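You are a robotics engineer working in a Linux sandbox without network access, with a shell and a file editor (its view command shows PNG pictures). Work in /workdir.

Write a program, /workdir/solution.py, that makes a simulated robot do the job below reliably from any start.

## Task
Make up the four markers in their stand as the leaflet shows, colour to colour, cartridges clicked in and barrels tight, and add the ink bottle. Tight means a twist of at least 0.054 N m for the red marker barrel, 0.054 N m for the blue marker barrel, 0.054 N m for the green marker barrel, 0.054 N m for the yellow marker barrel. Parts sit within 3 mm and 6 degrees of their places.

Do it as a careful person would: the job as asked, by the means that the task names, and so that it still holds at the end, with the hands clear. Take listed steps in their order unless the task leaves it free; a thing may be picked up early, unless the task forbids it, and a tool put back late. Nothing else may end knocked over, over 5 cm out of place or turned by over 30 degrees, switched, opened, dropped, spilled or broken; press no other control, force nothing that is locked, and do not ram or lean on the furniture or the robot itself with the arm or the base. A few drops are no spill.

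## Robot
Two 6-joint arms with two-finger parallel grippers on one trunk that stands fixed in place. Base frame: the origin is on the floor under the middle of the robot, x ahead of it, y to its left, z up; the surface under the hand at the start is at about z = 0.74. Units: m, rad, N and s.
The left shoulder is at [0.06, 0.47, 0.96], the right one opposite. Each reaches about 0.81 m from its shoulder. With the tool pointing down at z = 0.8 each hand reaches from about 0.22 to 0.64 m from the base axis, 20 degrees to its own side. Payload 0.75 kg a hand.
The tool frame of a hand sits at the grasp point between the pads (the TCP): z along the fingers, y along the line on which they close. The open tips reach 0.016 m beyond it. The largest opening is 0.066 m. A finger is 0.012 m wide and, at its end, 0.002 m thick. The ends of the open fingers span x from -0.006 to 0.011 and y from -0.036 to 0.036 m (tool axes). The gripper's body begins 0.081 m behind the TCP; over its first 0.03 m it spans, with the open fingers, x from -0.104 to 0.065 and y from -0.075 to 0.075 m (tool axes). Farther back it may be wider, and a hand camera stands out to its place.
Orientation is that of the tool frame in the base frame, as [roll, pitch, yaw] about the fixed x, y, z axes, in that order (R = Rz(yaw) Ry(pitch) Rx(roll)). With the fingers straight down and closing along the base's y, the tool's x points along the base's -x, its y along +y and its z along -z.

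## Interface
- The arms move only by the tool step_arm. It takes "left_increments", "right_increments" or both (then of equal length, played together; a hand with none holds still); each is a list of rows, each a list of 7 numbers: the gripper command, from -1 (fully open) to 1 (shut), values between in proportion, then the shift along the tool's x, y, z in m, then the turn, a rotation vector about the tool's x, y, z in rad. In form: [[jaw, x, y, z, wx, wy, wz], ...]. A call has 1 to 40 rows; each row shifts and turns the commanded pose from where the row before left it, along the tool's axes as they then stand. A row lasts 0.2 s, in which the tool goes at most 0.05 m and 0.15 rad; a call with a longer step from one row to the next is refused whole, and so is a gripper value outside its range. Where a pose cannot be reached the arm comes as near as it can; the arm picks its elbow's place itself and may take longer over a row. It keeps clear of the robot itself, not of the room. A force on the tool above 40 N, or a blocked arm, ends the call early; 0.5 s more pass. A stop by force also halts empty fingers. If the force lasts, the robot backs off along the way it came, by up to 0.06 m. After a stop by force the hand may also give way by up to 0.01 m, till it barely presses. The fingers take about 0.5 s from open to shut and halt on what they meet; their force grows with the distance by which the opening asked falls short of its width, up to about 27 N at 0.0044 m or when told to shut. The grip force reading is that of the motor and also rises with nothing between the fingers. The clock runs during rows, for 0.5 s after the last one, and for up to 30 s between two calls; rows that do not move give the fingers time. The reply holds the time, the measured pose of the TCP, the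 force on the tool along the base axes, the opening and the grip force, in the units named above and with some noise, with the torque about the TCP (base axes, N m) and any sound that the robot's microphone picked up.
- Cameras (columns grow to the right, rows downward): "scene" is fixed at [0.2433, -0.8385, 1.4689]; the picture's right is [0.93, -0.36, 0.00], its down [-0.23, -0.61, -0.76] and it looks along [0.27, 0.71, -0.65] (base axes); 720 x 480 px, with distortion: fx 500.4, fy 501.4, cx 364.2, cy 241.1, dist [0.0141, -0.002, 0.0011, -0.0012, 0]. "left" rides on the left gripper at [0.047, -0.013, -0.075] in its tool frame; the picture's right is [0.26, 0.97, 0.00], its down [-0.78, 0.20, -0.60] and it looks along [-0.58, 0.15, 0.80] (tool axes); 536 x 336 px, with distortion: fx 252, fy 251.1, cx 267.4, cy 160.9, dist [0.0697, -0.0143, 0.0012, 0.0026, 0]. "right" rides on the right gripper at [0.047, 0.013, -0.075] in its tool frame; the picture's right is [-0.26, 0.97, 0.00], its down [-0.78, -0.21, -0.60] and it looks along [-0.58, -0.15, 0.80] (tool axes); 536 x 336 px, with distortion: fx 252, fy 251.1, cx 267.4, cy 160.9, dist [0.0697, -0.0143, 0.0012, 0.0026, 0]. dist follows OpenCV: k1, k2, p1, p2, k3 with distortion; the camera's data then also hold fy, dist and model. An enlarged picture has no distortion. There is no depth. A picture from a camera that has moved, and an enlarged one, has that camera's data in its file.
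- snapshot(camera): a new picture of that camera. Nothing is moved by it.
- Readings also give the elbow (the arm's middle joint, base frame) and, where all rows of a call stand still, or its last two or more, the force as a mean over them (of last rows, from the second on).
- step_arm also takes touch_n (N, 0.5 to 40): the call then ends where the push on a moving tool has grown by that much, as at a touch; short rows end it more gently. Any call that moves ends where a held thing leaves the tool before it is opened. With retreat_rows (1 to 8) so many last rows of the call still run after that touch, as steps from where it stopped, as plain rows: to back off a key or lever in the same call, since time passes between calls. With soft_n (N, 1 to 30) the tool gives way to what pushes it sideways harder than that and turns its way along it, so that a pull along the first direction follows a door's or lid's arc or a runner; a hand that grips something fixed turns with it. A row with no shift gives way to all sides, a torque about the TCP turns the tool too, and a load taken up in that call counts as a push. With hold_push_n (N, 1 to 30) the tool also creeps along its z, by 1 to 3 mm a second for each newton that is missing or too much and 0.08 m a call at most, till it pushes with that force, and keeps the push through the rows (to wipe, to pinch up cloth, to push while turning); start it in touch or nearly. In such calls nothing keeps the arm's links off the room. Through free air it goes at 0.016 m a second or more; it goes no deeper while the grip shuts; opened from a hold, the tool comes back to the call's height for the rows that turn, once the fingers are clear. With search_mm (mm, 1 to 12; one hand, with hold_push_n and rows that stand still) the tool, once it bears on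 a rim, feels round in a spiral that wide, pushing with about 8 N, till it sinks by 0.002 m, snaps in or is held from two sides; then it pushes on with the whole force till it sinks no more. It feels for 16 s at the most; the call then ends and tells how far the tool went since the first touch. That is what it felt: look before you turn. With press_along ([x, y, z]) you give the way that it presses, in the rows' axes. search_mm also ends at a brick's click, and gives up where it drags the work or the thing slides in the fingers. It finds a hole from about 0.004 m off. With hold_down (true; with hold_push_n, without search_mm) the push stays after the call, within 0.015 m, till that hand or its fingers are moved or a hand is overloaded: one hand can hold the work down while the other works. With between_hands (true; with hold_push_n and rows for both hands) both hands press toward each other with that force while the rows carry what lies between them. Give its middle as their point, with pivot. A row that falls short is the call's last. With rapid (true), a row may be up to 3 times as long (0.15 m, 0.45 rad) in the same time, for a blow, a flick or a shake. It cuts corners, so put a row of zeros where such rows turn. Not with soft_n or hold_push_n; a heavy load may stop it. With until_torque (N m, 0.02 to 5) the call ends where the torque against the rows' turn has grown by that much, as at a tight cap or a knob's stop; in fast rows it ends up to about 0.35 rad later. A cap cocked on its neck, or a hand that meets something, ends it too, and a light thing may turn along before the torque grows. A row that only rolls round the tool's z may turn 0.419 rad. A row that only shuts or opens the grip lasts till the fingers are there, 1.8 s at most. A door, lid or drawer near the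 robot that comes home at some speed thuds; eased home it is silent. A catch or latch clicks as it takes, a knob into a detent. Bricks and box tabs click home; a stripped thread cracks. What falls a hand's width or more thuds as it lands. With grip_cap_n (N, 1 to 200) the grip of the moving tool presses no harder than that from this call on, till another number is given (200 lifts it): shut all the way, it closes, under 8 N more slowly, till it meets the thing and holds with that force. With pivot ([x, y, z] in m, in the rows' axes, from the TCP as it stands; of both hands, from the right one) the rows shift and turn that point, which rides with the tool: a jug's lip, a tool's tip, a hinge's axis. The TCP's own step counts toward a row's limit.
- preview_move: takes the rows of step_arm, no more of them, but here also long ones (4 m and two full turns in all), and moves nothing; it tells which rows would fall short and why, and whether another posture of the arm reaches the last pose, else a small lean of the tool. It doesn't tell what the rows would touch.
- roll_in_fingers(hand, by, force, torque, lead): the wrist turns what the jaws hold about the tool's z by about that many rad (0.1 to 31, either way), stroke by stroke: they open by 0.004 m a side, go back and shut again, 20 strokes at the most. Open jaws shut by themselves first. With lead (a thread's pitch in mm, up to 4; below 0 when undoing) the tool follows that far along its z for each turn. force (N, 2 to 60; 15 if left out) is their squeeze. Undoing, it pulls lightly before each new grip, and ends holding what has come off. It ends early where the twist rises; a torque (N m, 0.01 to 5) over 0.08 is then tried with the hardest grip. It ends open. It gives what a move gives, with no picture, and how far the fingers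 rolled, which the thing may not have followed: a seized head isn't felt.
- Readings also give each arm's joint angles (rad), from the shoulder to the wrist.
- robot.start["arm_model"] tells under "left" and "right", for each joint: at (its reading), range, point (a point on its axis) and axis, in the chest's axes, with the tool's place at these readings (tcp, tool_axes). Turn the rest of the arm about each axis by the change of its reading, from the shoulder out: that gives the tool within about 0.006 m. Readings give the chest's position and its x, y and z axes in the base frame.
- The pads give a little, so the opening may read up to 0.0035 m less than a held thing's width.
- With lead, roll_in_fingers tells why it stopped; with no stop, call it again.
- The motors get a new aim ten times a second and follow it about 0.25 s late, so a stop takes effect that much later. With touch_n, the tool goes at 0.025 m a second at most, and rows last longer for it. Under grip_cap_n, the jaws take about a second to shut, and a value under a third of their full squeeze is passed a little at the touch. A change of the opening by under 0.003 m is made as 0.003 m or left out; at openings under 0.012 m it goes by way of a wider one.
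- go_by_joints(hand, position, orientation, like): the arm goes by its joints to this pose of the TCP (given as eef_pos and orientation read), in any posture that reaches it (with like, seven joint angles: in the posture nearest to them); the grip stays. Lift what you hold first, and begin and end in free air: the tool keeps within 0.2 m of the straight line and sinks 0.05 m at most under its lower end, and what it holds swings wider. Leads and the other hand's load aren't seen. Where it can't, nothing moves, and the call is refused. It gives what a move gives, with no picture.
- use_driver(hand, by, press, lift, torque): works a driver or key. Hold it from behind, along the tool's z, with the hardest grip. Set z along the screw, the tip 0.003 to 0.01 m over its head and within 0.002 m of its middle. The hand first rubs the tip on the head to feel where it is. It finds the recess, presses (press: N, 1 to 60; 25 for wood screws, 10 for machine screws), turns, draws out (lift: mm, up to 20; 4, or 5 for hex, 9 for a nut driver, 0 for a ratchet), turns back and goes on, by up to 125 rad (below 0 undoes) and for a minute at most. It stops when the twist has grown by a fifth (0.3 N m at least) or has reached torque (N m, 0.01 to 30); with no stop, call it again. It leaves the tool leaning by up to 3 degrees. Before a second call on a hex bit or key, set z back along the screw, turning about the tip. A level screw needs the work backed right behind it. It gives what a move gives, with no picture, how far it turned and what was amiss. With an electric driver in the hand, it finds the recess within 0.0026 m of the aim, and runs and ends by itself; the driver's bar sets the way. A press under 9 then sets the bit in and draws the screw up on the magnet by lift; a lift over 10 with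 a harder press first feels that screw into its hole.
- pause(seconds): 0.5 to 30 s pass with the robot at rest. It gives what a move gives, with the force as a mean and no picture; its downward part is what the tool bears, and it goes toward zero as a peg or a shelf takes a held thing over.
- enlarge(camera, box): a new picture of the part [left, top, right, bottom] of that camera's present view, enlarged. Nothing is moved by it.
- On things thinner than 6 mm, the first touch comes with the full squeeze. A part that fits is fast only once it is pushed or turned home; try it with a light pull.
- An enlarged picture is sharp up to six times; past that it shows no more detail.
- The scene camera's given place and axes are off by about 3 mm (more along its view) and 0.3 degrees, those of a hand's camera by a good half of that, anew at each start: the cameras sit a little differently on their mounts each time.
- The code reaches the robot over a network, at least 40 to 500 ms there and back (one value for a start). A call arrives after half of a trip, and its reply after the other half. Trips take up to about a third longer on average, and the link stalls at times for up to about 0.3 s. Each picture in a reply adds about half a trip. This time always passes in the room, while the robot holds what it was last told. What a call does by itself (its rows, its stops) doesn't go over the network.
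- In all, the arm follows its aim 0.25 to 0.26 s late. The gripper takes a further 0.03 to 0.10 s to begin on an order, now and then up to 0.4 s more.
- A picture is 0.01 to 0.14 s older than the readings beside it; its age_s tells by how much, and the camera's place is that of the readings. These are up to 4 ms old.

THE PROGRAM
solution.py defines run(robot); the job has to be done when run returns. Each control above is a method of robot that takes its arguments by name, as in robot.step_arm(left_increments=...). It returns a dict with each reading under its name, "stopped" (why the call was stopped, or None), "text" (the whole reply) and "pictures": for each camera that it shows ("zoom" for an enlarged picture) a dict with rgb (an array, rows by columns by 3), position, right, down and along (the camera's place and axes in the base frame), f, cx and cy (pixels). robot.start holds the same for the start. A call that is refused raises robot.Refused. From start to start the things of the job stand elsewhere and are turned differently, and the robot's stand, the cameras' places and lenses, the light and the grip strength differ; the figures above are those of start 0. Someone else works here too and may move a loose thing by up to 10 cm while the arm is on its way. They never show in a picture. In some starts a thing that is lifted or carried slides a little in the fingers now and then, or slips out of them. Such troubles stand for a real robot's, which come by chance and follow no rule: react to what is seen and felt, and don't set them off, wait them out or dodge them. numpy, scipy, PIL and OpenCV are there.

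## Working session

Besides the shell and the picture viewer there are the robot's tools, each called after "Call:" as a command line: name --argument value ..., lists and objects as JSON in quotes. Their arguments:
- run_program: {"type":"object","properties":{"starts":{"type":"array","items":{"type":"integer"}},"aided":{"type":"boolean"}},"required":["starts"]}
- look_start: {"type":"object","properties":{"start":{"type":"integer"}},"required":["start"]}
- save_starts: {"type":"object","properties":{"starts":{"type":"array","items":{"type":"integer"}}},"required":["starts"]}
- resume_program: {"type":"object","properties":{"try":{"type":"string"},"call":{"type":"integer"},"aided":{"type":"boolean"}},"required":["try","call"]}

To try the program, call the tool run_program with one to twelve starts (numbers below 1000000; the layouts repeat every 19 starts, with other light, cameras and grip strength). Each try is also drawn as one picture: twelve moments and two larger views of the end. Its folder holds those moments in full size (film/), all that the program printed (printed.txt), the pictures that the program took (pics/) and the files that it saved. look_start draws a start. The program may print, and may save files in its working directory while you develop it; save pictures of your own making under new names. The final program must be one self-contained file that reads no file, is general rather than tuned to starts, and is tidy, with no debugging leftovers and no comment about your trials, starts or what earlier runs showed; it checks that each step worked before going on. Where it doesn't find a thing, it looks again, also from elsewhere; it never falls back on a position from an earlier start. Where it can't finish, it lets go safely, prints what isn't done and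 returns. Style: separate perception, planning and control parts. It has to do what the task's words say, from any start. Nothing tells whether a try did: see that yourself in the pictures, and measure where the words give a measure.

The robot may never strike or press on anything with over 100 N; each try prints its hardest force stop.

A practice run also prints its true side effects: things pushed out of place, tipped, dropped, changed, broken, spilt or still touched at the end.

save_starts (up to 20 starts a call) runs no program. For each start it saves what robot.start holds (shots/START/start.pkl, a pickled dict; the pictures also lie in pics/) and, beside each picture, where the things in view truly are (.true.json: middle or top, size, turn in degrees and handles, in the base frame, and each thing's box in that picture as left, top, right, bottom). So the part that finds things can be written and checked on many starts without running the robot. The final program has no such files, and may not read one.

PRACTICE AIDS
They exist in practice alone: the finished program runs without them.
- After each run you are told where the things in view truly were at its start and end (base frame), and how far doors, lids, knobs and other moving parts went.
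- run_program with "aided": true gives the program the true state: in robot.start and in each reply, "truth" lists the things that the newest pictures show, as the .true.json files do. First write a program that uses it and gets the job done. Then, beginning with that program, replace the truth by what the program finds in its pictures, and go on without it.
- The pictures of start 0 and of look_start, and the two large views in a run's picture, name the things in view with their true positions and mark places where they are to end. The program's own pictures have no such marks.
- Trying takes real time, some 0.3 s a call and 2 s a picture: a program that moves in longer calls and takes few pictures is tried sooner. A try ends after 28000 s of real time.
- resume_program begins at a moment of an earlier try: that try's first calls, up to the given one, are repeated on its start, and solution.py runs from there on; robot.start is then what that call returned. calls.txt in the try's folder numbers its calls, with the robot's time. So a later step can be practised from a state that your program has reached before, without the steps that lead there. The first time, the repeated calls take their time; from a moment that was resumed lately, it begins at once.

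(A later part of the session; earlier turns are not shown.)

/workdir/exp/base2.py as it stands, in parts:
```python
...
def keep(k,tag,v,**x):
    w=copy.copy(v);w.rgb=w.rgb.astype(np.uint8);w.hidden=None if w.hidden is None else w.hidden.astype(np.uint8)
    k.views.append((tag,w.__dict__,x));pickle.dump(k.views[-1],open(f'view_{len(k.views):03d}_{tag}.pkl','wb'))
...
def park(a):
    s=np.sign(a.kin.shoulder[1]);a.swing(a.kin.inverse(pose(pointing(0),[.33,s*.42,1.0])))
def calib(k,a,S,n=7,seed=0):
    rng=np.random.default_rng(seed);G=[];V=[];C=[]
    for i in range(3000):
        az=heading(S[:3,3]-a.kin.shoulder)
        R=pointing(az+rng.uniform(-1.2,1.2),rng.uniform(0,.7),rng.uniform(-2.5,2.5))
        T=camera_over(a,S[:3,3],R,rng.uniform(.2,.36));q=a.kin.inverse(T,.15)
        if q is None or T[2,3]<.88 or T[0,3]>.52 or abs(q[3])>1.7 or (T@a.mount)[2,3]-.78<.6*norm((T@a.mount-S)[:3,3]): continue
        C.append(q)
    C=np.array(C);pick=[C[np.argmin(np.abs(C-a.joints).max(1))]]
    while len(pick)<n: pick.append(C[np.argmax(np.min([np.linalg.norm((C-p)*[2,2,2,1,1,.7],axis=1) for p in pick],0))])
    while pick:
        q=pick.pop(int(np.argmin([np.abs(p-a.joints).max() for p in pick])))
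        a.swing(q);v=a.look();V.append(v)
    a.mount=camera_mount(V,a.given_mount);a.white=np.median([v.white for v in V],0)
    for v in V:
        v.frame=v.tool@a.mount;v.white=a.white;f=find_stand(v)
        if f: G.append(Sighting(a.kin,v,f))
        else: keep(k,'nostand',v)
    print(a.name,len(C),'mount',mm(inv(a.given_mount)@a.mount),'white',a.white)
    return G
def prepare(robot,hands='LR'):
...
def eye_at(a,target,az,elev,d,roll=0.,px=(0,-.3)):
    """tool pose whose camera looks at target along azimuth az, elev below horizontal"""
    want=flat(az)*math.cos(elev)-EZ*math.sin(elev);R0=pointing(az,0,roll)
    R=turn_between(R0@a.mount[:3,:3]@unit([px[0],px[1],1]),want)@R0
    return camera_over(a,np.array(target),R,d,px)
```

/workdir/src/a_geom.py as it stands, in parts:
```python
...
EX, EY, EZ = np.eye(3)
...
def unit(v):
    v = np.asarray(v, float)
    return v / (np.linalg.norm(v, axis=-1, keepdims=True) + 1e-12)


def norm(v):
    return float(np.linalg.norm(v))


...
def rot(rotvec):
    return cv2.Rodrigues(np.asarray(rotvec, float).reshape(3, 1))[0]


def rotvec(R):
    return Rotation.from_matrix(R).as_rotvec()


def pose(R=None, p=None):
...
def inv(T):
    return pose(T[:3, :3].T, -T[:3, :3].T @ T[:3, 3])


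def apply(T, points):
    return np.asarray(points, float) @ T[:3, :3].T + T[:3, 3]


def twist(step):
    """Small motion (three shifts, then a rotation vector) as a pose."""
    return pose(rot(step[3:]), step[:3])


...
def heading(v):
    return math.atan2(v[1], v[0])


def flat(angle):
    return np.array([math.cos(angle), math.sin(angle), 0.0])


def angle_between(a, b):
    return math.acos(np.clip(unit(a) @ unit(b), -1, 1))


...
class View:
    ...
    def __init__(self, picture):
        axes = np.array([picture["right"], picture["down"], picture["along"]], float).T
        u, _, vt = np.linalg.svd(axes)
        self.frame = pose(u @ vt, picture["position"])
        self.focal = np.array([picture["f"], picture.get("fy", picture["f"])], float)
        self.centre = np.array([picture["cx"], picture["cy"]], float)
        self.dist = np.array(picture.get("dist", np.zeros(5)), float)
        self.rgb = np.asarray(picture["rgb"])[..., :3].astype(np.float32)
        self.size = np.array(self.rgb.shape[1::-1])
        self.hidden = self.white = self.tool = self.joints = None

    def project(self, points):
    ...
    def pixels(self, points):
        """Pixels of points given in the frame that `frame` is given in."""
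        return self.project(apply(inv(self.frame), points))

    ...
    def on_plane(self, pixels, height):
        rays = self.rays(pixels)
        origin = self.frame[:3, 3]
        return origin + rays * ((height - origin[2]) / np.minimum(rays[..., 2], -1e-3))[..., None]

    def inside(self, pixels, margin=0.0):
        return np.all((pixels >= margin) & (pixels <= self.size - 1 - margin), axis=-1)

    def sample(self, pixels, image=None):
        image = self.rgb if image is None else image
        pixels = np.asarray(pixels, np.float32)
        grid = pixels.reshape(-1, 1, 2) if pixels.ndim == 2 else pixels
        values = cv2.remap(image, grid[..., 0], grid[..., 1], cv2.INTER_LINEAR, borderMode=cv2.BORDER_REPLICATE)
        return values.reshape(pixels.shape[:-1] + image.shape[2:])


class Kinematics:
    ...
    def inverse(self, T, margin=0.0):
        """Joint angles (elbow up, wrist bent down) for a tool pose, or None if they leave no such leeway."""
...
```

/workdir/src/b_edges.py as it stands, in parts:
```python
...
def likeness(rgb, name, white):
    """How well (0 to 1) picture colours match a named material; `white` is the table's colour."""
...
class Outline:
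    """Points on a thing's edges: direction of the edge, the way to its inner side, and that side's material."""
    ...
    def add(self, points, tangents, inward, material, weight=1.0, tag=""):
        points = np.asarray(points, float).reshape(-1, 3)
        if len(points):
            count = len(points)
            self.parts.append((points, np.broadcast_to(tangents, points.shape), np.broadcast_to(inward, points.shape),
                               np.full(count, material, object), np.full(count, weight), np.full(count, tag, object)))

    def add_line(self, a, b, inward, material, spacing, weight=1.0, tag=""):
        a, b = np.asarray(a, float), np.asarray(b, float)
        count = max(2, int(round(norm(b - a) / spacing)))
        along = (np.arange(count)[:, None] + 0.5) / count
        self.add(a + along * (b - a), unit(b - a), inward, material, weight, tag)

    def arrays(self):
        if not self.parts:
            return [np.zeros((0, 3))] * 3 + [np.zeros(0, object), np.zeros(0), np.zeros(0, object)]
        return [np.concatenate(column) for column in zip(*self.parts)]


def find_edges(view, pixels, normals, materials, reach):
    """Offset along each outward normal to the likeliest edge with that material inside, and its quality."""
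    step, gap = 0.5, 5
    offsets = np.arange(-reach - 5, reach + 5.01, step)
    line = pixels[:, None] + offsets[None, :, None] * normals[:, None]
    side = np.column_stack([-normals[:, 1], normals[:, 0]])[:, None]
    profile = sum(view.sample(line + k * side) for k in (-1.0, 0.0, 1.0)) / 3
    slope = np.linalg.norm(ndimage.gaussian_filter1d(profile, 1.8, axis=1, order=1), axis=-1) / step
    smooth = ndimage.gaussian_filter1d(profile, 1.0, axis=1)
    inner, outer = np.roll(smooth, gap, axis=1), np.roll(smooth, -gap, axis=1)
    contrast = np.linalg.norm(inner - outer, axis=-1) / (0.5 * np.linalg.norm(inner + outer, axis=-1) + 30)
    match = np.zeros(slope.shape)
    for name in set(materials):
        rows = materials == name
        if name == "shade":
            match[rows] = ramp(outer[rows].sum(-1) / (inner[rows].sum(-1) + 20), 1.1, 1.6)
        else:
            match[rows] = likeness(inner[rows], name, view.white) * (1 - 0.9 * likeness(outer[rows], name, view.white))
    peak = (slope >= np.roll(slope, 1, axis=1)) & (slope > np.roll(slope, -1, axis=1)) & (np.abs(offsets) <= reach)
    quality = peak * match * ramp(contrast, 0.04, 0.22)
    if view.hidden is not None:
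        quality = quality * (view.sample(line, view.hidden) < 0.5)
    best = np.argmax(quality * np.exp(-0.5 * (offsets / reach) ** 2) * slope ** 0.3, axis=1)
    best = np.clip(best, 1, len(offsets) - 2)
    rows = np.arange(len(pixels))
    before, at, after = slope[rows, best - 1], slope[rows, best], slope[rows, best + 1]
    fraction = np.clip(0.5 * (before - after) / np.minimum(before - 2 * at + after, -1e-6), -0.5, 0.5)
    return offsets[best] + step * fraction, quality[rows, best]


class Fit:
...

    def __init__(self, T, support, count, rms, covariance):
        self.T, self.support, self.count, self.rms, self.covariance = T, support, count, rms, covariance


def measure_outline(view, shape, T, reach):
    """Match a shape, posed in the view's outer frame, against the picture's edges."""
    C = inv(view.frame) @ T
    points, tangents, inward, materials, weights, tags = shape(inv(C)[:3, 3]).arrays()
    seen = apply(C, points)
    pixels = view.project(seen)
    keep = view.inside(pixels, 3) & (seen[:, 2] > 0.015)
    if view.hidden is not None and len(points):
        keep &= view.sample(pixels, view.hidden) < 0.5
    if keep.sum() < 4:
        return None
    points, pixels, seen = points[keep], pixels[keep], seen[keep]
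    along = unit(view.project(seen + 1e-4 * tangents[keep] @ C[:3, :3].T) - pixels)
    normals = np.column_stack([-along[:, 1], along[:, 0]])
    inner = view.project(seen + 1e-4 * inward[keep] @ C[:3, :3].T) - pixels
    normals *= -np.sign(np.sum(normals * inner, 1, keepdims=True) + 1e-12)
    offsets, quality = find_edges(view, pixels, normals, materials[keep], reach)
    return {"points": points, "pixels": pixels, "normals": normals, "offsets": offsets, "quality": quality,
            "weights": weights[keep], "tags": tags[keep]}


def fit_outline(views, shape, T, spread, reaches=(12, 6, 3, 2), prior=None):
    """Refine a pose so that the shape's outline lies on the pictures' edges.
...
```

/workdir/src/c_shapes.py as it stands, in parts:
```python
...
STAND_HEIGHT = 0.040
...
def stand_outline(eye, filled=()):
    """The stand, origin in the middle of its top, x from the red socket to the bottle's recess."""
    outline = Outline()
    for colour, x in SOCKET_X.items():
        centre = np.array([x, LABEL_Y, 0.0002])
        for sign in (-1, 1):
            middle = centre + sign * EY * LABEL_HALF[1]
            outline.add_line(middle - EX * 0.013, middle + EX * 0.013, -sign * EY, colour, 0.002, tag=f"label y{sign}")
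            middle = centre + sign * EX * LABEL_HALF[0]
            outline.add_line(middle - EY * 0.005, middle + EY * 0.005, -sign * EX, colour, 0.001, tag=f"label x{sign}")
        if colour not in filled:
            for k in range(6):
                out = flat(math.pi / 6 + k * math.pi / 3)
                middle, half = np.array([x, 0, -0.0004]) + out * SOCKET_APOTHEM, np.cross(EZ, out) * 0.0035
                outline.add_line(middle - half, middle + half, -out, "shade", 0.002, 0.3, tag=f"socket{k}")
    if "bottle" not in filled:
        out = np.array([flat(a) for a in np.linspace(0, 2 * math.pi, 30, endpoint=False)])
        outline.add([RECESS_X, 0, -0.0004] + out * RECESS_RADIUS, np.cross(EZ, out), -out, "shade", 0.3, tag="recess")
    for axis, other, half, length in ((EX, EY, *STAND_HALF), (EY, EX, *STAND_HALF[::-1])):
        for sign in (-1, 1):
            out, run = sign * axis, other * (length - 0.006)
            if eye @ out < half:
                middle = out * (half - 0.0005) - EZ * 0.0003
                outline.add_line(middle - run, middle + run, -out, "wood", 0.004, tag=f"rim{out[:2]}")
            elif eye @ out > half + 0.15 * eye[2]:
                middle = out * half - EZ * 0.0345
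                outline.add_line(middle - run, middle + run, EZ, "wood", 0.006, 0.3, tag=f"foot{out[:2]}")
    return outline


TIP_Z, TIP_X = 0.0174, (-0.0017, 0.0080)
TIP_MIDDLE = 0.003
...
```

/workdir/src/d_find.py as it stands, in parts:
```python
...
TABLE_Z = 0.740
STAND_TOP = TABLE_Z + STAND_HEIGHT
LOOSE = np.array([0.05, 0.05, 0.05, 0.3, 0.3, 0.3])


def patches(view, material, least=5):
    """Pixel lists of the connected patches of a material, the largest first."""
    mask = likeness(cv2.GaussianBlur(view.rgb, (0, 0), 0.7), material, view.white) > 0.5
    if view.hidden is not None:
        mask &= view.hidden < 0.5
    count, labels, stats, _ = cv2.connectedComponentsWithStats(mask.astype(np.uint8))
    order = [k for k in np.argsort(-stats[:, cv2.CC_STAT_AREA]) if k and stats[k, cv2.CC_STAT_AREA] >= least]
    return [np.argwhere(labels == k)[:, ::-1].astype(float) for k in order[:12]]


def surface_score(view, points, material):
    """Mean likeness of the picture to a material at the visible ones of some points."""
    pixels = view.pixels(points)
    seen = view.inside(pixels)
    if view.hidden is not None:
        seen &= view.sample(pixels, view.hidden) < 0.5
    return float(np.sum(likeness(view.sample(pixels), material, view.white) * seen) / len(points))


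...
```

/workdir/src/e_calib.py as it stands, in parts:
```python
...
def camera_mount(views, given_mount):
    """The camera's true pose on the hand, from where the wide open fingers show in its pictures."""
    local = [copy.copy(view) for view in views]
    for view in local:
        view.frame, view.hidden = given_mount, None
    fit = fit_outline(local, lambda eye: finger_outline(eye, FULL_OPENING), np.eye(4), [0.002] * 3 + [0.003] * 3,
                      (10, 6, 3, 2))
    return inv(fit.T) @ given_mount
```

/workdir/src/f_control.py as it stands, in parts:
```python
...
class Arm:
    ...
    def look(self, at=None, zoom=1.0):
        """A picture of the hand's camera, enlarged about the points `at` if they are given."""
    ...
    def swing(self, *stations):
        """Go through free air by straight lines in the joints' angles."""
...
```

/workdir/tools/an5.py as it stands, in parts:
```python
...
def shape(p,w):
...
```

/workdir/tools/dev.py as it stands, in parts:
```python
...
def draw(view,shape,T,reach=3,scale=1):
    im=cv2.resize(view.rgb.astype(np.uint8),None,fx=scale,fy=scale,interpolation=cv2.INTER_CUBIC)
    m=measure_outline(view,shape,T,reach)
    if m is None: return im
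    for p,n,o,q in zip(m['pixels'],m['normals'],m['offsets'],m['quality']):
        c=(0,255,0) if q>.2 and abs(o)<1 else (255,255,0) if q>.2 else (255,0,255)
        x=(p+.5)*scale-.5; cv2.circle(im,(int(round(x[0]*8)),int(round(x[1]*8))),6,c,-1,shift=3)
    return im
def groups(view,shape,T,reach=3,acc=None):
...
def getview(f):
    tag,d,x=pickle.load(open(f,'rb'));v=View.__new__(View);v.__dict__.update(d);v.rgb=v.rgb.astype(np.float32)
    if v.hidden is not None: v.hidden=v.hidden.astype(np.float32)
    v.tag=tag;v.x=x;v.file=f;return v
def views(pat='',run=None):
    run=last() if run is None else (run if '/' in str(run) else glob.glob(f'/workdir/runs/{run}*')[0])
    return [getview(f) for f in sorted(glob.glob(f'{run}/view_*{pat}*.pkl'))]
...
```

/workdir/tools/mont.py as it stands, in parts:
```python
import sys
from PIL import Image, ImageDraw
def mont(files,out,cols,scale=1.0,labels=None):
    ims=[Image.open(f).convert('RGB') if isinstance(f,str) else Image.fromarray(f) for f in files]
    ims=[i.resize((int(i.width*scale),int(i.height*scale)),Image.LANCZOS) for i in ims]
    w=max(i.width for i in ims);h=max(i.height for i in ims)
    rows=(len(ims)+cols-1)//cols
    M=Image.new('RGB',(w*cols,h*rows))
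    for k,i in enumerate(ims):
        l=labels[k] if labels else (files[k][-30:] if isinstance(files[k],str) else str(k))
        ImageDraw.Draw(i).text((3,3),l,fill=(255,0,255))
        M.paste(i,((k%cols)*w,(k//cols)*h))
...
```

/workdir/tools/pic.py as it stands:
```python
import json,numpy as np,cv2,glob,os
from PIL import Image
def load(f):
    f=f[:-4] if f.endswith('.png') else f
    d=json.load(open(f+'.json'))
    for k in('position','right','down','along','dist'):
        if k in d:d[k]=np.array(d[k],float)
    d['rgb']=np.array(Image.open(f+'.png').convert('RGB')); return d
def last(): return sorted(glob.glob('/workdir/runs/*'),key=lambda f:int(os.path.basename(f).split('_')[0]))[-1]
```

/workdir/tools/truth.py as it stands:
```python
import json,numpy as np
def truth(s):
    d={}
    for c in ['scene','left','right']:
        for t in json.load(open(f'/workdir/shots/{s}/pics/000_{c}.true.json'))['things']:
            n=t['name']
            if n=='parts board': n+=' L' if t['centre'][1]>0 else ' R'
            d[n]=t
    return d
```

View /workdir/v/b.png

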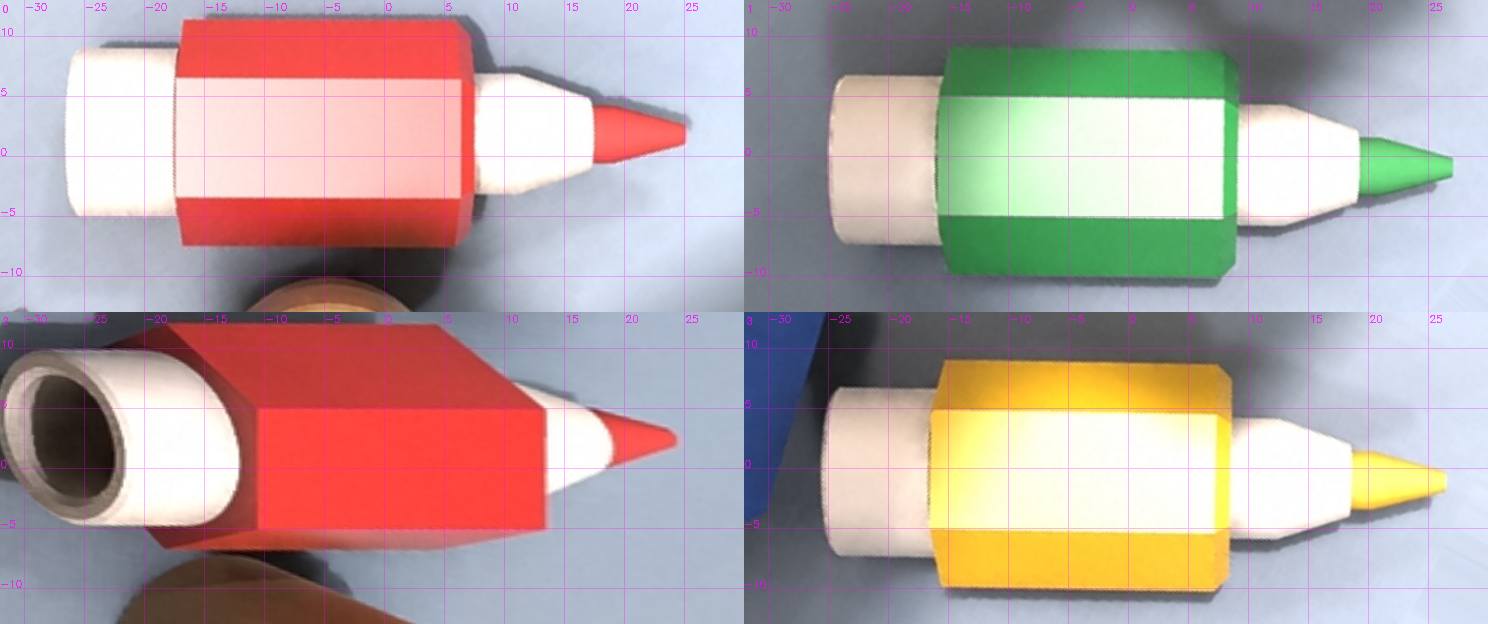

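```bash
cd /workdir; python3 - <<'E'
p='/workdir/src/c_shapes.py';s=open(p).read()
new='''class Turned:
    """A part that is round or six-sided about its z axis, which points up once it is in place.

    Each row of the profile (in mm, from the bottom's middle round to the top's) holds the height, the radius, the
    number of sides (0 if round) and the material from there to the next row; "own" is the part's colour.
    """

    def __init__(self, kind, profile, bore=0.0):
        self.kind, self.bore = kind, bore
        self.z, self.r = (np.array([row[k] for row in profile]) / 1000 for k in (0, 1))
        self.sides, self.materials = ([row[k] for row in profile] for k in (2, 3))
        self.length, self.radius = self.z.max(), self.r.max()
        self.normals = unit(np.column_stack([np.diff(self.z), -np.diff(self.r)]))

    def contains(self, points):
        z = points[..., 2]
        row = np.clip(np.searchsorted(self.z, z) - 1, 0, len(self.z) - 1)
        angle = np.arctan2(points[..., 1], points[..., 0])
        out = np.hypot(points[..., 0], points[..., 1])
        out = out * np.where(np.array(self.sides)[row], np.cos(angle % (math.pi / 3) - math.pi / 6), 1)
        return (z > 0) & (z < self.length) & (out < np.interp(z, self.z, self.r) - 0.0002)

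    def outline(self, eye, colour=None, span=(-1.0, 1.0), outline=None):
        """The visible silhouette and colour boundaries between two heights."""
        found = Outline()
        materials = [colour if material == "own" else material for material in self.materials]
        for k in range(len(self.normals)):
            self.add_flanks(found, eye, k, materials[k])
            if k and self.r[k] > 0.002:
                self.add_rim(found, eye, k, materials[k - 1], materials[k])
        if self.bore and eye[2] > self.length + 0.5 * norm(eye[:2]):
            out = ring(20)
            found.add(out * self.bore + EZ * (self.length - 0.0003), np.cross(EZ, out), -out, "shade", 0.5, "bore")
        columns = found.arrays()
        points = columns[0]
        sight = points[:, None] + unit(eye - points)[:, None] * np.linspace(0.001, 0.03, 16)[:, None]
        keep = ~self.contains(sight).any(1) & (points[:, 2] >= span[0]) & (points[:, 2] <= span[1])
        outline = Outline() if outline is None else outline
        outline.parts.append([column[keep] for column in columns])
        return outline

    def add_flanks(self, outline, eye, k, material):
        (z0, z1), (r0, r1), (across, up) = self.z[k:k + 2], self.r[k:k + 2], self.normals[k]
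        if z1 - z0 < 0.003 or material is None:
            return
        if self.sides[k]:
            facing = across * (ring(6, math.pi / 6) @ eye - r0) + up * (eye[2] - z0) > 0
            outs = ring(6)[facing != np.roll(facing, 1)] / math.cos(math.pi / 6)
        else:
            cosine = (r0 - up / across * (eye[2] - z0)) / (norm(eye[:2]) + 1e-9)
            outs = [flat(heading(eye) + sign * math.acos(cosine)) for sign in (-1, 1) if abs(cosine) < 0.95]
        for out in outs:
            outline.add_line(out * r0 + EZ * z0, out * r1 + EZ * z1, -out, material, 0.0015, tag=f"flank{k}")

    def add_rim(self, outline, eye, k, below, above):
        out = ring(36, math.pi / 36)
        face = ring(6, math.pi / 6).repeat(6, axis=0) if self.sides[k] else out
        points = out * (self.r[k] / np.sum(out * face, 1))[:, None] + EZ * self.z[k]
        seen = [np.sum((face * across + EZ * up) * (eye - points), 1) > 0 for across, up in self.normals[k - 1:k + 1]]
        for side, material, other, sign in ((0, below, above, -1), (1, above, below, 1)):
            if material is not None:
                boundary = other == "white" and material != "white"
                pick = seen[side] & (~seen[1 - side] | boundary)
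                across, up = self.normals[k - 1 + side]
                outline.add(points[pick], np.cross(EZ, face[pick]), sign * (EZ * across - face[pick] * up), material,
                            min(1.0, self.r[k] / 0.008), f"rim{k}")


NIB = Turned("nib unit", [
    (0, 0, 0, "own"), (0, 0.8, 0, "own"), (6.5, 2.3, 0, "own"), (8, 2.3, 0, "white"), (8, 2.9, 0, "white"),
    (14.5, 4.9, 0, "white"), (18, 4.9, 0, "own"), (18, 7.0, 6, "own"), (19.2, 8.0, 6, "own"), (42, 8.0, 6, "own"),
    (42, 6.9, 0, "white"), (51, 6.9, 0, "white"), (51, 0, 0, None)], bore=0.0054)
CARTRIDGE = Turned("ink cartridge", [
    (0, 0, 0, "own"), (0, 3.8, 0, "own"), (1, 4.8, 0, "own"), (61, 4.8, 0, "own"), (62, 3.8, 0, "own"), (62, 0, 0, None)])
BARREL = Turned("marker barrel", [
    (0, 0, 0, "own"), (0, 9.5, 0, "own"), (61.5, 9.5, 0, "white"), (68.5, 9.5, 0, "own"), (80.7, 9.5, 0, "own"),
    (82, 8.2, 0, "own"), (82, 0, 0, None)])
BOTTLE = Turned("ink bottle", [
    (0, 0, 0, "dark"), (0, 16.5, 0, "dark"), (1.5, 18, 0, "dark"), (38, 18, 0, "dark"), (44, 15, 0, "dark"),
    (48, 10.6, 0, "white"), (62, 10.6, 0, "white"), (63, 9.6, 0, "white"), (63, 0, 0, None)])
COLLAR = Turned("collar", [(0, 0, 0, "wood"), (0, 10, 0, "wood"), (19, 10, 0, "wood"), (19, 0, 0, None)], bore=0.0056)

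BOARD_HALF, BOARD_HEIGHT = (0.13, 0.16), 0.008


def board_outline(eye):
    """The blue top of a parts board, origin in its middle."""
    outline = Outline()
    for axis, other, half, length in ((EX, EY, *BOARD_HALF), (EY, EX, *BOARD_HALF[::-1])):
        for out in (axis, -axis):
            outline.add_line(out * half - other * length, out * half + other * length, -out, "mat", 0.008, tag=f"{out[:2]}")
    return outline


TIP_Z, TIP_X ='''
s=s.replace('TIP_Z, TIP_X =',new).replace('out = np.array([flat(a) for a in np.linspace(0, 2 * math.pi, 30, endpoint=False)])','out = ring(30)')
open(p,'w').write(s)
p='/workdir/src/a_geom.py';s=open(p).read()
s=s.replace('def angle_between','''def ring(count, start=0.0):
    """Level directions, evenly spread."""
    angles = start + np.arange(count) * 2 * math.pi / count
    return np.column_stack([np.cos(angles), np.sin(angles), np.zeros(count)])


def angle_between''');open(p,'w').write(s)
E
cat > tools/t2.py <<'E'
exec(open('/workdir/tools/dev.py').read())
V=views(run='014');acc={};ims=[]
def true_pose(t,K):
    c=np.array(t['centre'])
    if t['tilt']>45:
        z=-flat(np.radians(t['yaw']+90));x=np.cross(EZ,z);return pose(np.column_stack([x,np.cross(z,x),z]),c-z*K.length/2)
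    return pose(p=c-EZ*K.length/2)
for v in V[:27]:
    t=v.x['truth'];K=[k for k in(NIB,CARTRIDGE,BARREL,BOTTLE) if k.kind in t['name']][0];c=t['name'].split()[0]
    T=true_pose(t,K);sh=lambda e:K.outline(e,c,(.021 if K is CARTRIDGE else -1,1))
    f=fit_outline([v],sh,T,[.004,.004,.004,.05,.05,.1],(25,12,6,3,2))
    g=groups(v,sh,f.T,3,acc.setdefault(K.kind,{}))
    print(v.tag,((apply(f.T,[0,0,K.length/2])-t['centre'])*1000).round(1),round(np.degrees(angle_between(f.T[:3,2],T[:3,2])),1),round(f.support,2),f.count,round(f.rms,2),(np.sqrt(np.diag(f.covariance))*1000).round(1))
    ims.append(draw(v,sh,f.T))
for k,a in acc.items(): print(k,{t:(round(float(np.median(x)),2),len(x)) for t,x in a.items()})
mont([ims[i] for i in(0,1,5,12,13,19,24,25,26)],'v/a.png',3,1)
E
python3 tools/t2.py
```

```text
redunit [-1.8  0.9  0.8] 0.6 0.83 128 0.64 [ 0.1  0.5  0.1 12.9  2.7 72. ]
redunit [-4.7 -1.   1.6] 0.3 0.79 122 0.39 [ 0.2  0.5  0.6  5.2  2.3 18. ]
redunit [-1.1  0.8 -0.5] 1.1 0.59 94 0.73 [ 0.7  1.   0.4 13.   9.  16.8]
blueunit [-1.2 -0.2  0.6] 0.9 0.76 121 0.58 [ 0.1  0.5  0.1 12.6  3.  69.7]
blueunit [-2.9 -0.6  0.2] 2.0 0.64 106 0.65 [ 0.5  0.4  0.3  6.9  7.3 25.8]
blueunit [-1.5  2.9  2.4] 1.2 0.85 138 0.42 [ 0.2  0.7  0.6  7.3  2.9 14.2]
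greenunit [-1.7  0.2  0.8] 1.1 0.87 148 0.68 [ 0.1  0.4  0.  10.   2.9 67.6]
greenunit [-6.2 -0.7  2.8] 1.7 0.73 119 0.36 [ 0.1  0.6  0.5  6.2  2.5 20.1]
greenunit [-1.7  0.1 -0.4] 0.8 0.9 142 0.6 [ 0.4  0.3  0.1  5.9  7.3 29.8]
yellowunit [-1.1  0.6 -0.3] 0.9 0.76 128 0.57 [ 0.1  0.4  0.  10.1  3.  63.8]
yellowunit [-5.4 -1.3  2.3] 1.8 0.6 100 0.35 [ 0.2  0.9  0.8  6.8  2.7 39.8]
yellowunit [-1.   0.1 -0.9] 1.0 0.44 75 0.29 [ 0.4  0.4  0.1 10.5 10.  83. ]
redcartridge [-1.7 -0.3 -0.7] 0.1 0.93 72 0.23 [  0.3   0.2   1.9   4.6   8.2 100. ]
redcartridge [ 0.8  0.8 -3.5] 0.1 1.0 73 0.16 [  1.8   0.9   1.   18.1  37.3 100. ]
redcartridge [-1.1 -2.7 -2.6] 0.4 1.0 72 0.39 [  0.5   2.1   1.3  42.2  10.  100. ]
bluecartridge [-0.7 -1.5 -1.8] 3.2 0.99 81 0.12 [  0.2   0.2   1.6   3.8   3.9 100. ]
bluecartridge [ 0.2  1.7 -3.8] 0.1 1.0 72 0.1 [  1.6   1.3   1.1  26.9  32.5 100. ]
bluecartridge [ 0.2 -3.4 -3.8] 0.6 1.0 73 0.12 [  0.9   1.9   1.1  37.9  17.8 100. ]
redbarrel [-7.7 -1.1  0.8] 1.3 0.91 138 0.13 [  0.1   0.1   0.6   2.    1.2 100. ]
redbarrel [-6.7 -0.6 -0. ] 0.5 0.92 164 0.35 [  0.1   0.3   0.4   4.2   2.3 100. ]
redbarrel [-5.7 -1.3 -0.2] 0.6 0.92 163 0.32 [  0.2   0.2   0.4   3.2   3.3 100. ]
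yellowbarrel [-8.1  1.5  1.5] 2.8 0.83 126 0.12 [  0.1   0.2   1.1   2.9   2.4 100. ]
yellowbarrel [-7.2 -0.4  0.2] 0.6 0.57 102 0.43 [  0.2   0.3   0.5   5.2   3.1 100. ]
yellowbarrel [-6.  -0.7 -0.1] 0.6 0.77 137 0.34 [  0.3   0.3   0.4   3.7   4.2 100. ]
inkbottle [-6.8 -0.3 -0.1] 0.4 0.96 69 0.32 [  0.2   0.2   0.4   4.3   4.  100. ]
inkbottle [-7.1 -0.1  0.2] 0.3 0.56 77 0.53 [  0.3   0.3   0.4   5.6   5.  100. ]
inkbottle [-5.5 -1.   0.3] 3.1 0.69 96 0.32 [  0.5   0.5   0.4   7.5   7.9 100. ]
nib unit {'flank1': (0.07, 12), 'flank10': (-0.01, 11), 'flank4': (0.11, 12), 'flank5': (0.04, 10), 'flank8': (0.02, 11), 'rim11': (-0.13, 11), 'rim3': (0.01, 12), 'rim4': (-0.07, 8), 'rim7': (-0.02, 9), 'rim9': (0.01, 12), 'bore': (0.12, 1), 'rim10': (-0.03, 7), 'rim8': (-0.1, 5), 'rim6': (0.01, 6), 'rim2': (-0.13, 3), 'rim5': (0.06, 3)}
ink cartridge {'flank2': (-0.03, 6), 'rim3': (-0.03, 6), 'rim4': (0.03, 4)}
marker barrel {'rim1': (0.02, 6), 'rim3': (0.15, 6), 'rim4': (0.0, 6), 'flank1': (-0.01, 4), 'flank2': (0.15, 4), 'flank3': (-0.02, 4), 'rim2': (0.2, 4), 'rim5': (0.04, 4)}
ink bottle {'rim3': (0.0, 3), 'rim6': (-0.06, 3), 'flank2': (-0.37, 2), 'flank3': (0.21, 2), 'flank5': (-0.0, 2), 'rim2': (0.18, 2), 'rim4': (0.24, 2), 'rim5': (-0.03, 2), 'rim7': (-0.06, 2)}
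```

View /workdir/v/a.png

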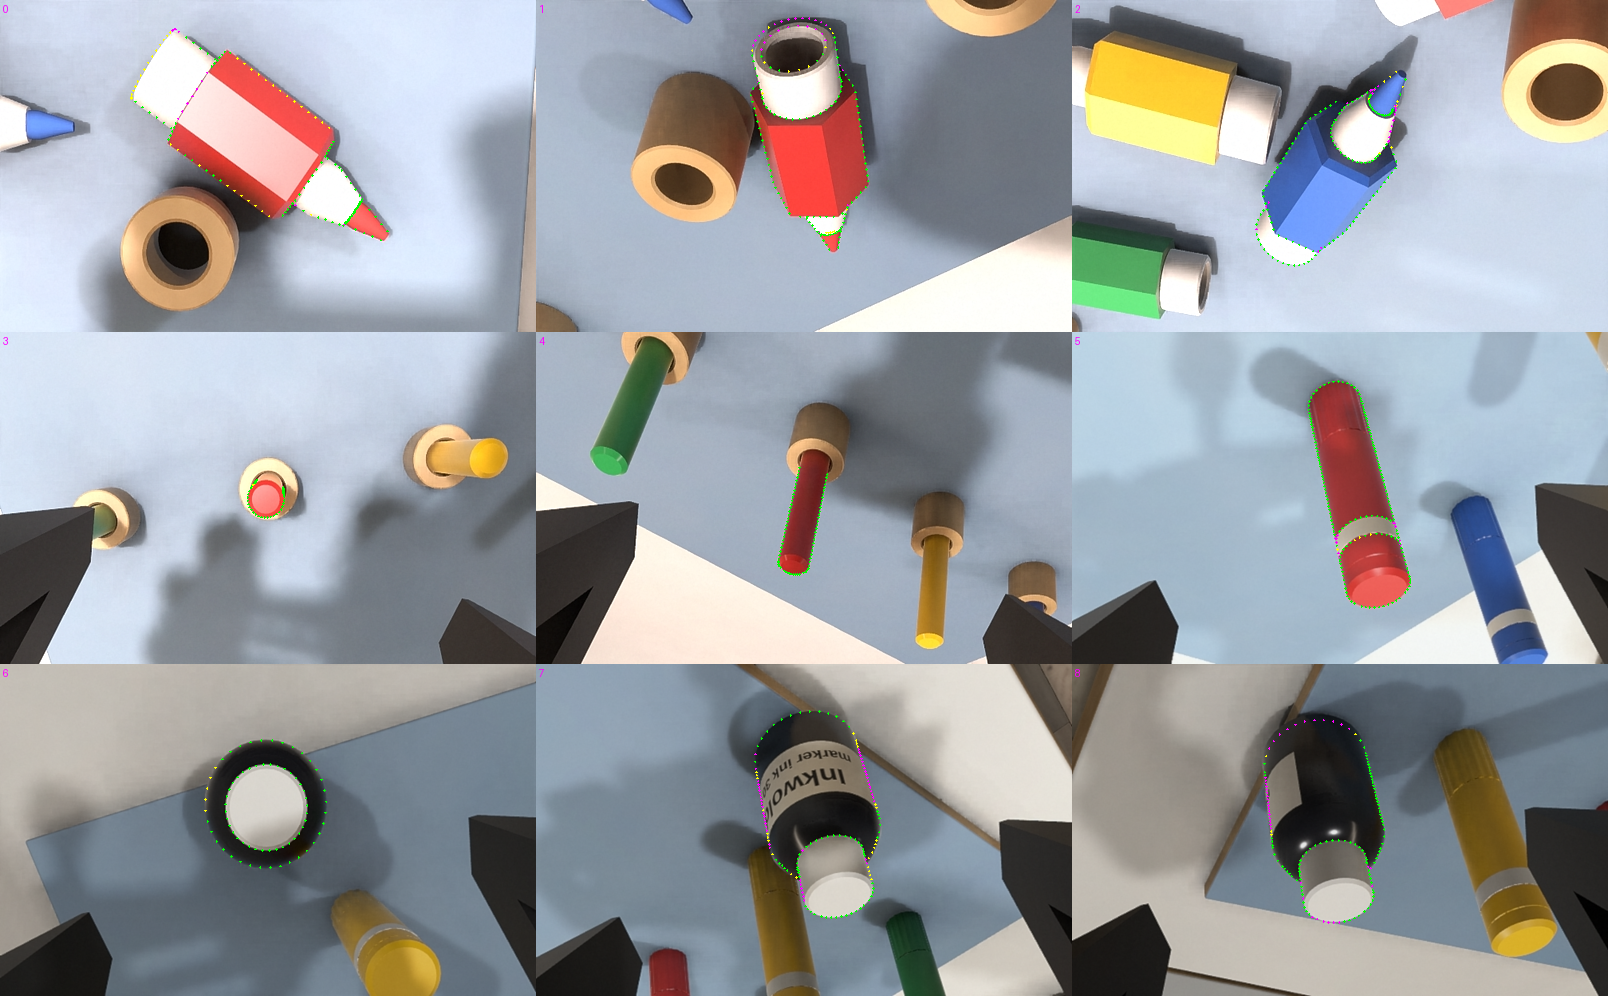

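```bash
cd /workdir; cat > tools/t3.py <<'E'
exec(open('/workdir/tools/t2.py').read().split('for v in V[:27]')[0])
def refine(K,VV,c_of,free,span=(-1,1)):
    # per view free pose, with height and axis prior; shared profile changes
    Ts=[]
    for v in VV:
        t=v.x['truth'];c=t['name'].split()[0];T=true_pose(t,K)
        Ts.append(fit_outline([v],lambda e:K.outline(e,c,span),T,[.004,.004,.004,.02,.02,.02],(25,12,6,3)).T)
    for it in range(4):
        ms=[measure_outline(v,lambda e:K.outline(e,v.x['truth']['name'].split()[0],span),T,3) for v,T in zip(VV,Ts)]
        n=len(K.z)
        def moved(m,dz,dr):
            P=m['points'].copy()
            for i,tag in enumerate(m['tags']):
                if tag=='bore': continue
                k=int(tag.lstrip('flankrim'));f=0 if tag[0]=='r' else (P[i,2]-K.z[k])/(K.z[k+1]-K.z[k]);k2=min(k+1,n-1)
                P[i,:2]*=1+((1-f)*dr[k]+f*dr[k2])/max((1-f)*K.r[k]+f*K.r[k2],1e-4);P[i,2]+=(1-f)*dz[k]+f*dz[k2]
            return P
        def split(x):
            dz=np.zeros(n);dr=np.zeros(n)
            for (w,rows),a in zip(free,x): (dz if w=='z' else dr)[list(rows)]=a
            return dz,dr
        def res(x):
            dz,dr=split(x);out=[x[:len(free)]/.002];C={}
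            for j,(v,T,m) in enumerate(zip(VV,Ts,ms)):
                X=T@twist(x[len(free)+6*j:][:6]);t=v.x['truth']
                out.append((np.sum((v.pixels(apply(X,moved(m,dz,dr)))-m['pixels'])*m['normals'],1)-m['offsets'])*m['quality'])
                cen=apply(X,[0,0,K.length/2]);C.setdefault(t['name'],[]).append(cen)
                out.append([(cen[2]-t['centre'][2])/.0006]);out.append(rotvec(true_pose(t,K)[:3,:3].T@X[:3,:3])/.01)
            for c in C.values(): out.append((np.array(c)-np.mean(c,0)).ravel()/.0008)
            return np.concatenate(out)
        x=least_squares(res,np.zeros(len(free)+6*len(VV)),loss='soft_l1',x_scale=.001,max_nfev=6).x
        dz,dr=split(x);K.z=K.z+dz;K.r=K.r+dr;Ts=[T@twist(x[len(free)+6*j:][:6]) for j,T in enumerate(Ts)]
    print(K.kind,'z',(K.z*1000).round(2),'r',(K.r*1000).round(2))
    print(np.array([apply(T,[0,0,K.length/2])-v.x['truth']['centre'] for v,T in zip(VV,Ts)]).T.round(4)*1000)
refine(NIB,V[:12],None,[('z',[3,4]),('z',[6,7]),('z',[8]),('z',[9,10]),('z',[11,12]),('r',[1]),('r',[2,3]),('r',[4]),('r',[5,6]),('r',[7]),('r',[8,9]),('r',[10,11])])
refine(CARTRIDGE,V[12:18],None,[('r',[2,3]),('r',[4])],(.021,1))
refine(BARREL,V[18:24],None,[('r',[1]),('r',[2,3,4]),('r',[5]),('z',[2]),('z',[3])])
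refine(BOTTLE,V[24:27],None,[('r',[2,3]),('r',[4]),('r',[5,6]),('z',[3]),('z',[5]),('r',[7])])
E
python3 tools/t3.py
```

```text
nib unit z [ 0.    0.    6.5   8.08  8.08 14.5  18.08 18.08 19.5  42.07 42.07 50.84 50.84] r [0.   0.73 2.53 2.53 2.88 5.03 5.03 6.85 8.2  8.2  7.   7.   0.  ]
[[-1.7 -2.2 -1.3 -1.1 -2.3 -1.  -1.8 -2.7 -1.7 -1.2 -2.5 -1.1]
 [ 1.   0.9  1.1 -0.1 -0.3  0.5  0.1  0.3  0.4  0.4 -0.1  0.9]
 [-0.1 -1.  -0.7  0.  -0.4 -0.1  0.3 -0.6 -0.2 -0.3 -0.6  0. ]]
ink cartridge z [ 0.  0.  1. 61. 62. 62.] r [0.   3.8  4.7  4.7  3.78 0.  ]
[[-1.9 -2.4 -1.6 -2.1 -2.7 -1.5]
 [-0.2 -0.8 -0.1 -0.2 -0.7  0.2]
 [ 0.2 -0.9 -0.7  0.1 -1.1 -0.7]]
marker barrel z [ 0.    0.   61.75 68.21 80.7  82.   82.  ] r [0.   9.36 9.52 9.52 9.52 8.25 0.  ]
[[-7.8 -6.7 -5.9 -7.2 -7.  -6.1]
 [-1.  -0.7 -1.2 -0.2 -0.2 -0.6]
 [ 0.2 -0.  -0.1  0.  -0.  -0.1]]
ink bottle z [ 0.    0.    1.5  39.97 44.   48.5  62.   63.   63.  ] r [ 0.   16.5  17.67 17.67 15.81 10.59 10.59 10.24  0.  ]
[[-6.8 -7.2 -6.7]
 [-0.2 -0.   0.4]
 [ 0.2 -0.4  0.2]]
```

```bash
cd /workdir; python3 - <<'E'
p='/workdir/src/c_shapes.py';s=open(p).read()
i=s.index('NIB = Turned');j=s.index('BOARD_HALF, BOARD')
s=s[:i]+'''NIB = Turned("nib unit", [
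    (0, 0, 0, "own"), (0, 0.75, 0, "own"), (6.5, 2.5, 0, "own"), (8, 2.5, 0, "white"), (8, 2.9, 0, "white"),
    (14.5, 5.0, 0, "white"), (18, 5.0, 0, "own"), (18, 6.9, 6, "own"), (19.4, 8.2, 6, "own"), (42, 8.2, 6, "own"),
    (42, 7.0, 0, "white"), (50.9, 7.0, 0, "white"), (50.9, 0, 0, None)], bore=0.0055)
CARTRIDGE = Turned("ink cartridge", [
    (0, 0, 0, "own"), (0, 3.8, 0, "own"), (1, 4.7, 0, "own"), (61, 4.7, 0, "own"), (62, 3.8, 0, "own"), (62, 0, 0, None)])
BARREL = Turned("marker barrel", [
    (0, 0, 0, "own"), (0, 9.4, 0, "own"), (61.8, 9.5, 0, "white"), (68.2, 9.5, 0, "own"), (80.7, 9.5, 0, "own"),
    (82, 8.2, 0, "own"), (82, 0, 0, None)])
BOTTLE = Turned("ink bottle", [
    (0, 0, 0, "dark"), (0, 16.5, 0, "dark"), (1.5, 17.8, 0, "dark"), (40, 17.8, 0, "dark"), (44, 15.8, 0, "dark"),
    (48.5, 10.6, 0, "white"), (62, 10.6, 0, "white"), (63, 10, 0, "white"), (63, 0, 0, None)])
COLLAR = Turned("collar", [(0, 0, 0, "wood"), (0, 10, 0, "wood"), (19, 10, 0, "wood"), (19, 0, 0, None)], bore=0.0056)

'''+s[j:]
s=s.replace('''        self.normals = unit(np.column_stack([np.diff(self.z), -np.diff(self.r)]))
''','''        self.normals = unit(np.column_stack([np.diff(self.z), -np.diff(self.r)]))
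        outer = self.r / np.where(self.sides, math.cos(math.pi / 6), 1)
        self.cylinders = np.array([[self.z[k], self.z[k + 1], max(outer[k:k + 2])]
                                   for k in range(len(profile) - 1) if self.z[k + 1] - self.z[k] > 0.0005])
''')
open(p,'w').write(s)
p='/workdir/src/d_find.py';s=open(p).read()
s=s.replace('''STAND_TOP = TABLE_Z + STAND_HEIGHT
''','''STAND_TOP = TABLE_Z + STAND_HEIGHT
BOARD_TOP = TABLE_Z + BOARD_HEIGHT
''').replace('''    mask = likeness(cv2.GaussianBlur(view.rgb, (0, 0), 0.7), material, view.white) > 0.5
    if view.hidden is not None:
        mask &= view.hidden < 0.5
''','''    mask = material_map(view, material) > 0.5
''').replace('''def patches(view''','''def material_map(view, material):
    if material not in view.maps:
        view.maps[material] = likeness(cv2.GaussianBlur(view.rgb, (0, 0), 0.7), material, view.white) * (1 - view.hidden)
    return view.maps[material]


def patches(view''').replace('''    seen = view.inside(pixels)
    if view.hidden is not None:
        seen &= view.sample(pixels, view.hidden) < 0.5
    return float(np.sum(likeness(view.sample(pixels), material, view.white) * seen) / len(points))
''','''    return float(np.mean(view.sample(pixels, material_map(view, material)) * view.inside(pixels)))
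''').replace('at the visible ones of some points','at some points; those out of sight count as unlike')
s+='''

def lying(centre, azimuth, shape):
    """Pose of a part that lies with its middle at `centre` and its top end toward an azimuth."""
    up = flat(azimuth)
    return pose(np.column_stack([np.cross(EZ, up), EZ, up]), centre - up * shape.length / 2)


def slide_outline(view, outline, T, reach):
    """Slide a posed outline over the picture to where its materials lie inside it and not outside.

    Returns the score (up to 1) and the pose, moved level.
    """
    points, tangents, inward, materials, weights, _ = outline.arrays()
    points, origin = apply(T, points), T[:3, 3]
    pixels = view.pixels(points)
    along = unit(view.pixels(points + 1e-4 * tangents @ T[:3, :3].T) - pixels)
    normals = np.column_stack([-along[:, 1], along[:, 0]])
    normals *= np.sign(np.sum(normals * (view.pixels(points + 1e-4 * inward @ T[:3, :3].T) - pixels), 1))[:, None]
    per_metre = view.focal[0] / norm(origin - view.frame[:3, 3])
    steps = np.arange(-reach, reach + 1e-6, 0.0015) * per_metre
    slides = np.stack(np.meshgrid(steps, steps), -1).reshape(-1, 1, 2)
    weights = weights * np.where(materials == "white", 0.3, 1.0)
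    score = np.zeros(len(slides))
    for material in set(materials) - {"shade"}:
        rows, image = materials == material, material_map(view, material)
        for sign in (1, -1):
            probes = slides + pixels[rows] + sign * max(0.0014 * per_metre, 1.8) * normals[rows]
            score += sign * (view.sample(probes, image) * view.inside(probes)) @ weights[rows]
    best = np.argmax(score)
    middle = points.mean(0)
    move = view.on_plane(view.pixels(middle) + slides[best, 0], middle[2]) - middle
    return score[best] / (np.sum(weights) + 1e-9), pose(p=move) @ T


def resting_poses(shape, view, pixel, floors):
    """The ways a part may stand or lie on the given floors so that its coloured middle shows at a pixel."""
    middle = 0.6 * shape.length if shape in (NIB, CARTRIDGE) else 0.45 * shape.length
    for floor in floors:
        if shape is not NIB:
            yield pose(p=view.on_plane(pixel, floor + middle) - EZ * middle)
        if shape is not COLLAR:
            centre = view.on_plane(pixel, floor + shape.radius)
            for azimuth in np.arange(24) * math.pi / 12:
                yield lying(centre - flat(azimuth) * (middle - shape.length / 2), azimuth, shape)


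def seen_span(shape, T):
    """The heights of a loose part that show: a standing cartridge has its foot in a collar."""
    return (COLLAR.length + 0.002 if shape is CARTRIDGE and T[2, 2] > 0.8 else -1.0), 1.0


def fit_part(views, shape, colour, T, spread=(0.004, 0.003, 0.1), reach=0.004, span=None):
    """Fit a part near a pose; `spread` gives the doubt of its level place, of its height and of its lean."""
    span = seen_span(shape, T) if span is None else span
    pixels = reach * max(view.focal[0] / norm(view.frame[:3, 3] - T[:3, 3]) for view in views)
    shifts = np.sqrt(np.square(T[:3, :3]).T @ np.square([spread[0], spread[0], spread[1]]))
    return fit_outline(views, lambda eye: shape.outline(eye, colour, span), T, [*shifts, *[spread[2]] * 3],
                       np.maximum(np.array([1.0, 0.5, 0.25, 0.0]) * pixels, [4, 3, 3, 2]))


def find_parts(view, shape, colour, floors=(BOARD_TOP - 0.003,), allowed=lambda point: True):
    """Fits of all parts of one kind and colour in a picture, the best first."""
    material = {BOTTLE: "dark", COLLAR: "wood"}.get(shape, colour)
    eye, fits = view.frame[:3, 3], []
    for patch in patches(view, material):
        pixel = patch.mean(0)
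        place = view.on_plane(pixel, floors[0] + shape.radius)
        area = len(patch) * (norm(place - eye) / view.focal[0]) ** 2 / (2 * shape.radius * shape.length)
        if not (0.08 < area < 5 and allowed(place)):
            continue
        guesses = sorted((slide_outline(view, shape.outline(apply(inv(T), eye), colour, seen_span(shape, T)), T, 0.015)
                          for T in resting_poses(shape, view, pixel, floors)), key=lambda guess: -guess[0])
        for score, T in guesses[:3]:
            if score > max(0.3, 0.75 * guesses[0][0]):
                fit = fit_part([view], shape, colour, T, (0.01, 0.004, 0.12))
                fit.score = score * fit.support
                if fit.support > 0.45 and fit.count > 15:
                    fits.append(fit)
    distinct = []
    for fit in sorted(fits, key=lambda fit: -fit.score):
        middle = EZ * shape.length / 2
        if all(norm(apply(fit.T, middle) - apply(other.T, middle)) > 0.015 for other in distinct):
            distinct.append(fit)
    return distinct


def find_board(views, side):
    """The best fit of the parts board on one side (1 for left), or None."""
    points = np.vstack([np.zeros((0, 3))] + [view.on_plane(patch[::7], BOARD_TOP) for view in views
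                                             for patch in patches(view, "mat", 400)])
    points = points[(np.abs(points[:, 0] - 0.46) < 0.3) & (np.abs(points[:, 1] - side * 0.35) < 0.45)]
    if len(points) < 100:
        return None
    cells = np.zeros((90, 120), np.float32)
    corner = np.array([0.01, side * 0.35 - 0.6, BOARD_TOP])
    cells[tuple(((points - corner)[:, :2] / 0.01).astype(int).T)] = 1
    guesses = []
    for yaw in np.radians(np.arange(-40, 41, 5)):
        grid = np.abs((np.stack(np.mgrid[-22:23, -22:23], -1) * 0.01) @ rot(EZ * yaw)[:2, :2])
        score = cv2.filter2D(cells, -1, np.all(grid < BOARD_HALF, -1).astype(np.float32), borderType=cv2.BORDER_CONSTANT)
        middle = np.argwhere(score > score.max() - 0.5).mean(0)
        guesses.append((score.max(), pose(rot(EZ * yaw), corner + np.append(middle + 0.5, 0) * 0.01)))
    fits = [fit_outline(views, board_outline, T, [0.03, 0.03, 0.003, 0.01, 0.01, 0.15], (20, 10, 5, 3))
            for _, T in sorted(guesses, key=lambda guess: -guess[0])[:3]]
    best = max(fits, key=lambda fit: fit.count)
    return best if best.support > 0.35 else None
'''
open(p,'w').write(s)
p='/workdir/src/a_geom.py';s=open(p).read()
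s=s.replace('''        self.hidden = self.white = self.tool = self.joints = None
''','''        self.hidden = np.zeros(self.rgb.shape[:2], np.float32)
        self.white = self.tool = self.joints = None
        self.maps = {}
''');open(p,'w').write(s)
p='/workdir/src/b_edges.py';s=open(p).read()
s=s.replace('''    if view.hidden is not None:
        quality = quality * (view.sample(line, view.hidden) < 0.5)
''','''    quality = quality * (view.sample(line, view.hidden) < 0.5)
''').replace('if view.hidden is not None and len(points):','if len(points):').replace('count, rms, covariance\n','count, rms, covariance\n        self.score = support\n');open(p,'w').write(s)
p='/workdir/src/e_calib.py';s=open(p).read()
s=s.replace('given_mount, None','given_mount, np.zeros_like(view.hidden)');open(p,'w').write(s)
s=open('/workdir/exp/base2.py').read().replace("w.rgb=w.rgb.astype(np.uint8);","w.rgb=w.rgb.astype(np.uint8);w.maps={};").replace("v.white=a.white;f=","v.white=a.white;v.maps={};f=");open('/workdir/exp/base2.py','w').write(s)
s=open('/workdir/tools/dev.py').read().replace("v.tag=tag;","v.maps={};v.tag=tag;");open('/workdir/tools/dev.py','w').write(s)
E
cat > exp/e11.py <<'E'
def run(robot):
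    k,L,R,S=prepare(robot)
    for a,s in((L,1),(R,-1)):
        for y,dx in((.2,0),(.4,0)):
            T=eye_at(a,[.44,s*y,.748],0,1.2,.36,px=(0,-.15));a.swing(a.kin.inverse(T));keep(k,'survey',a.look(),truth=dict(k.truth))
        park(a)
    for t,v,x in k.views: x['truth']=dict(k.truth)
    pickle.dump(k.truth,open('truth.pkl','wb'))
E
tools/b.sh exp/base2.py exp/e11.py
```

```text
(no output)
```

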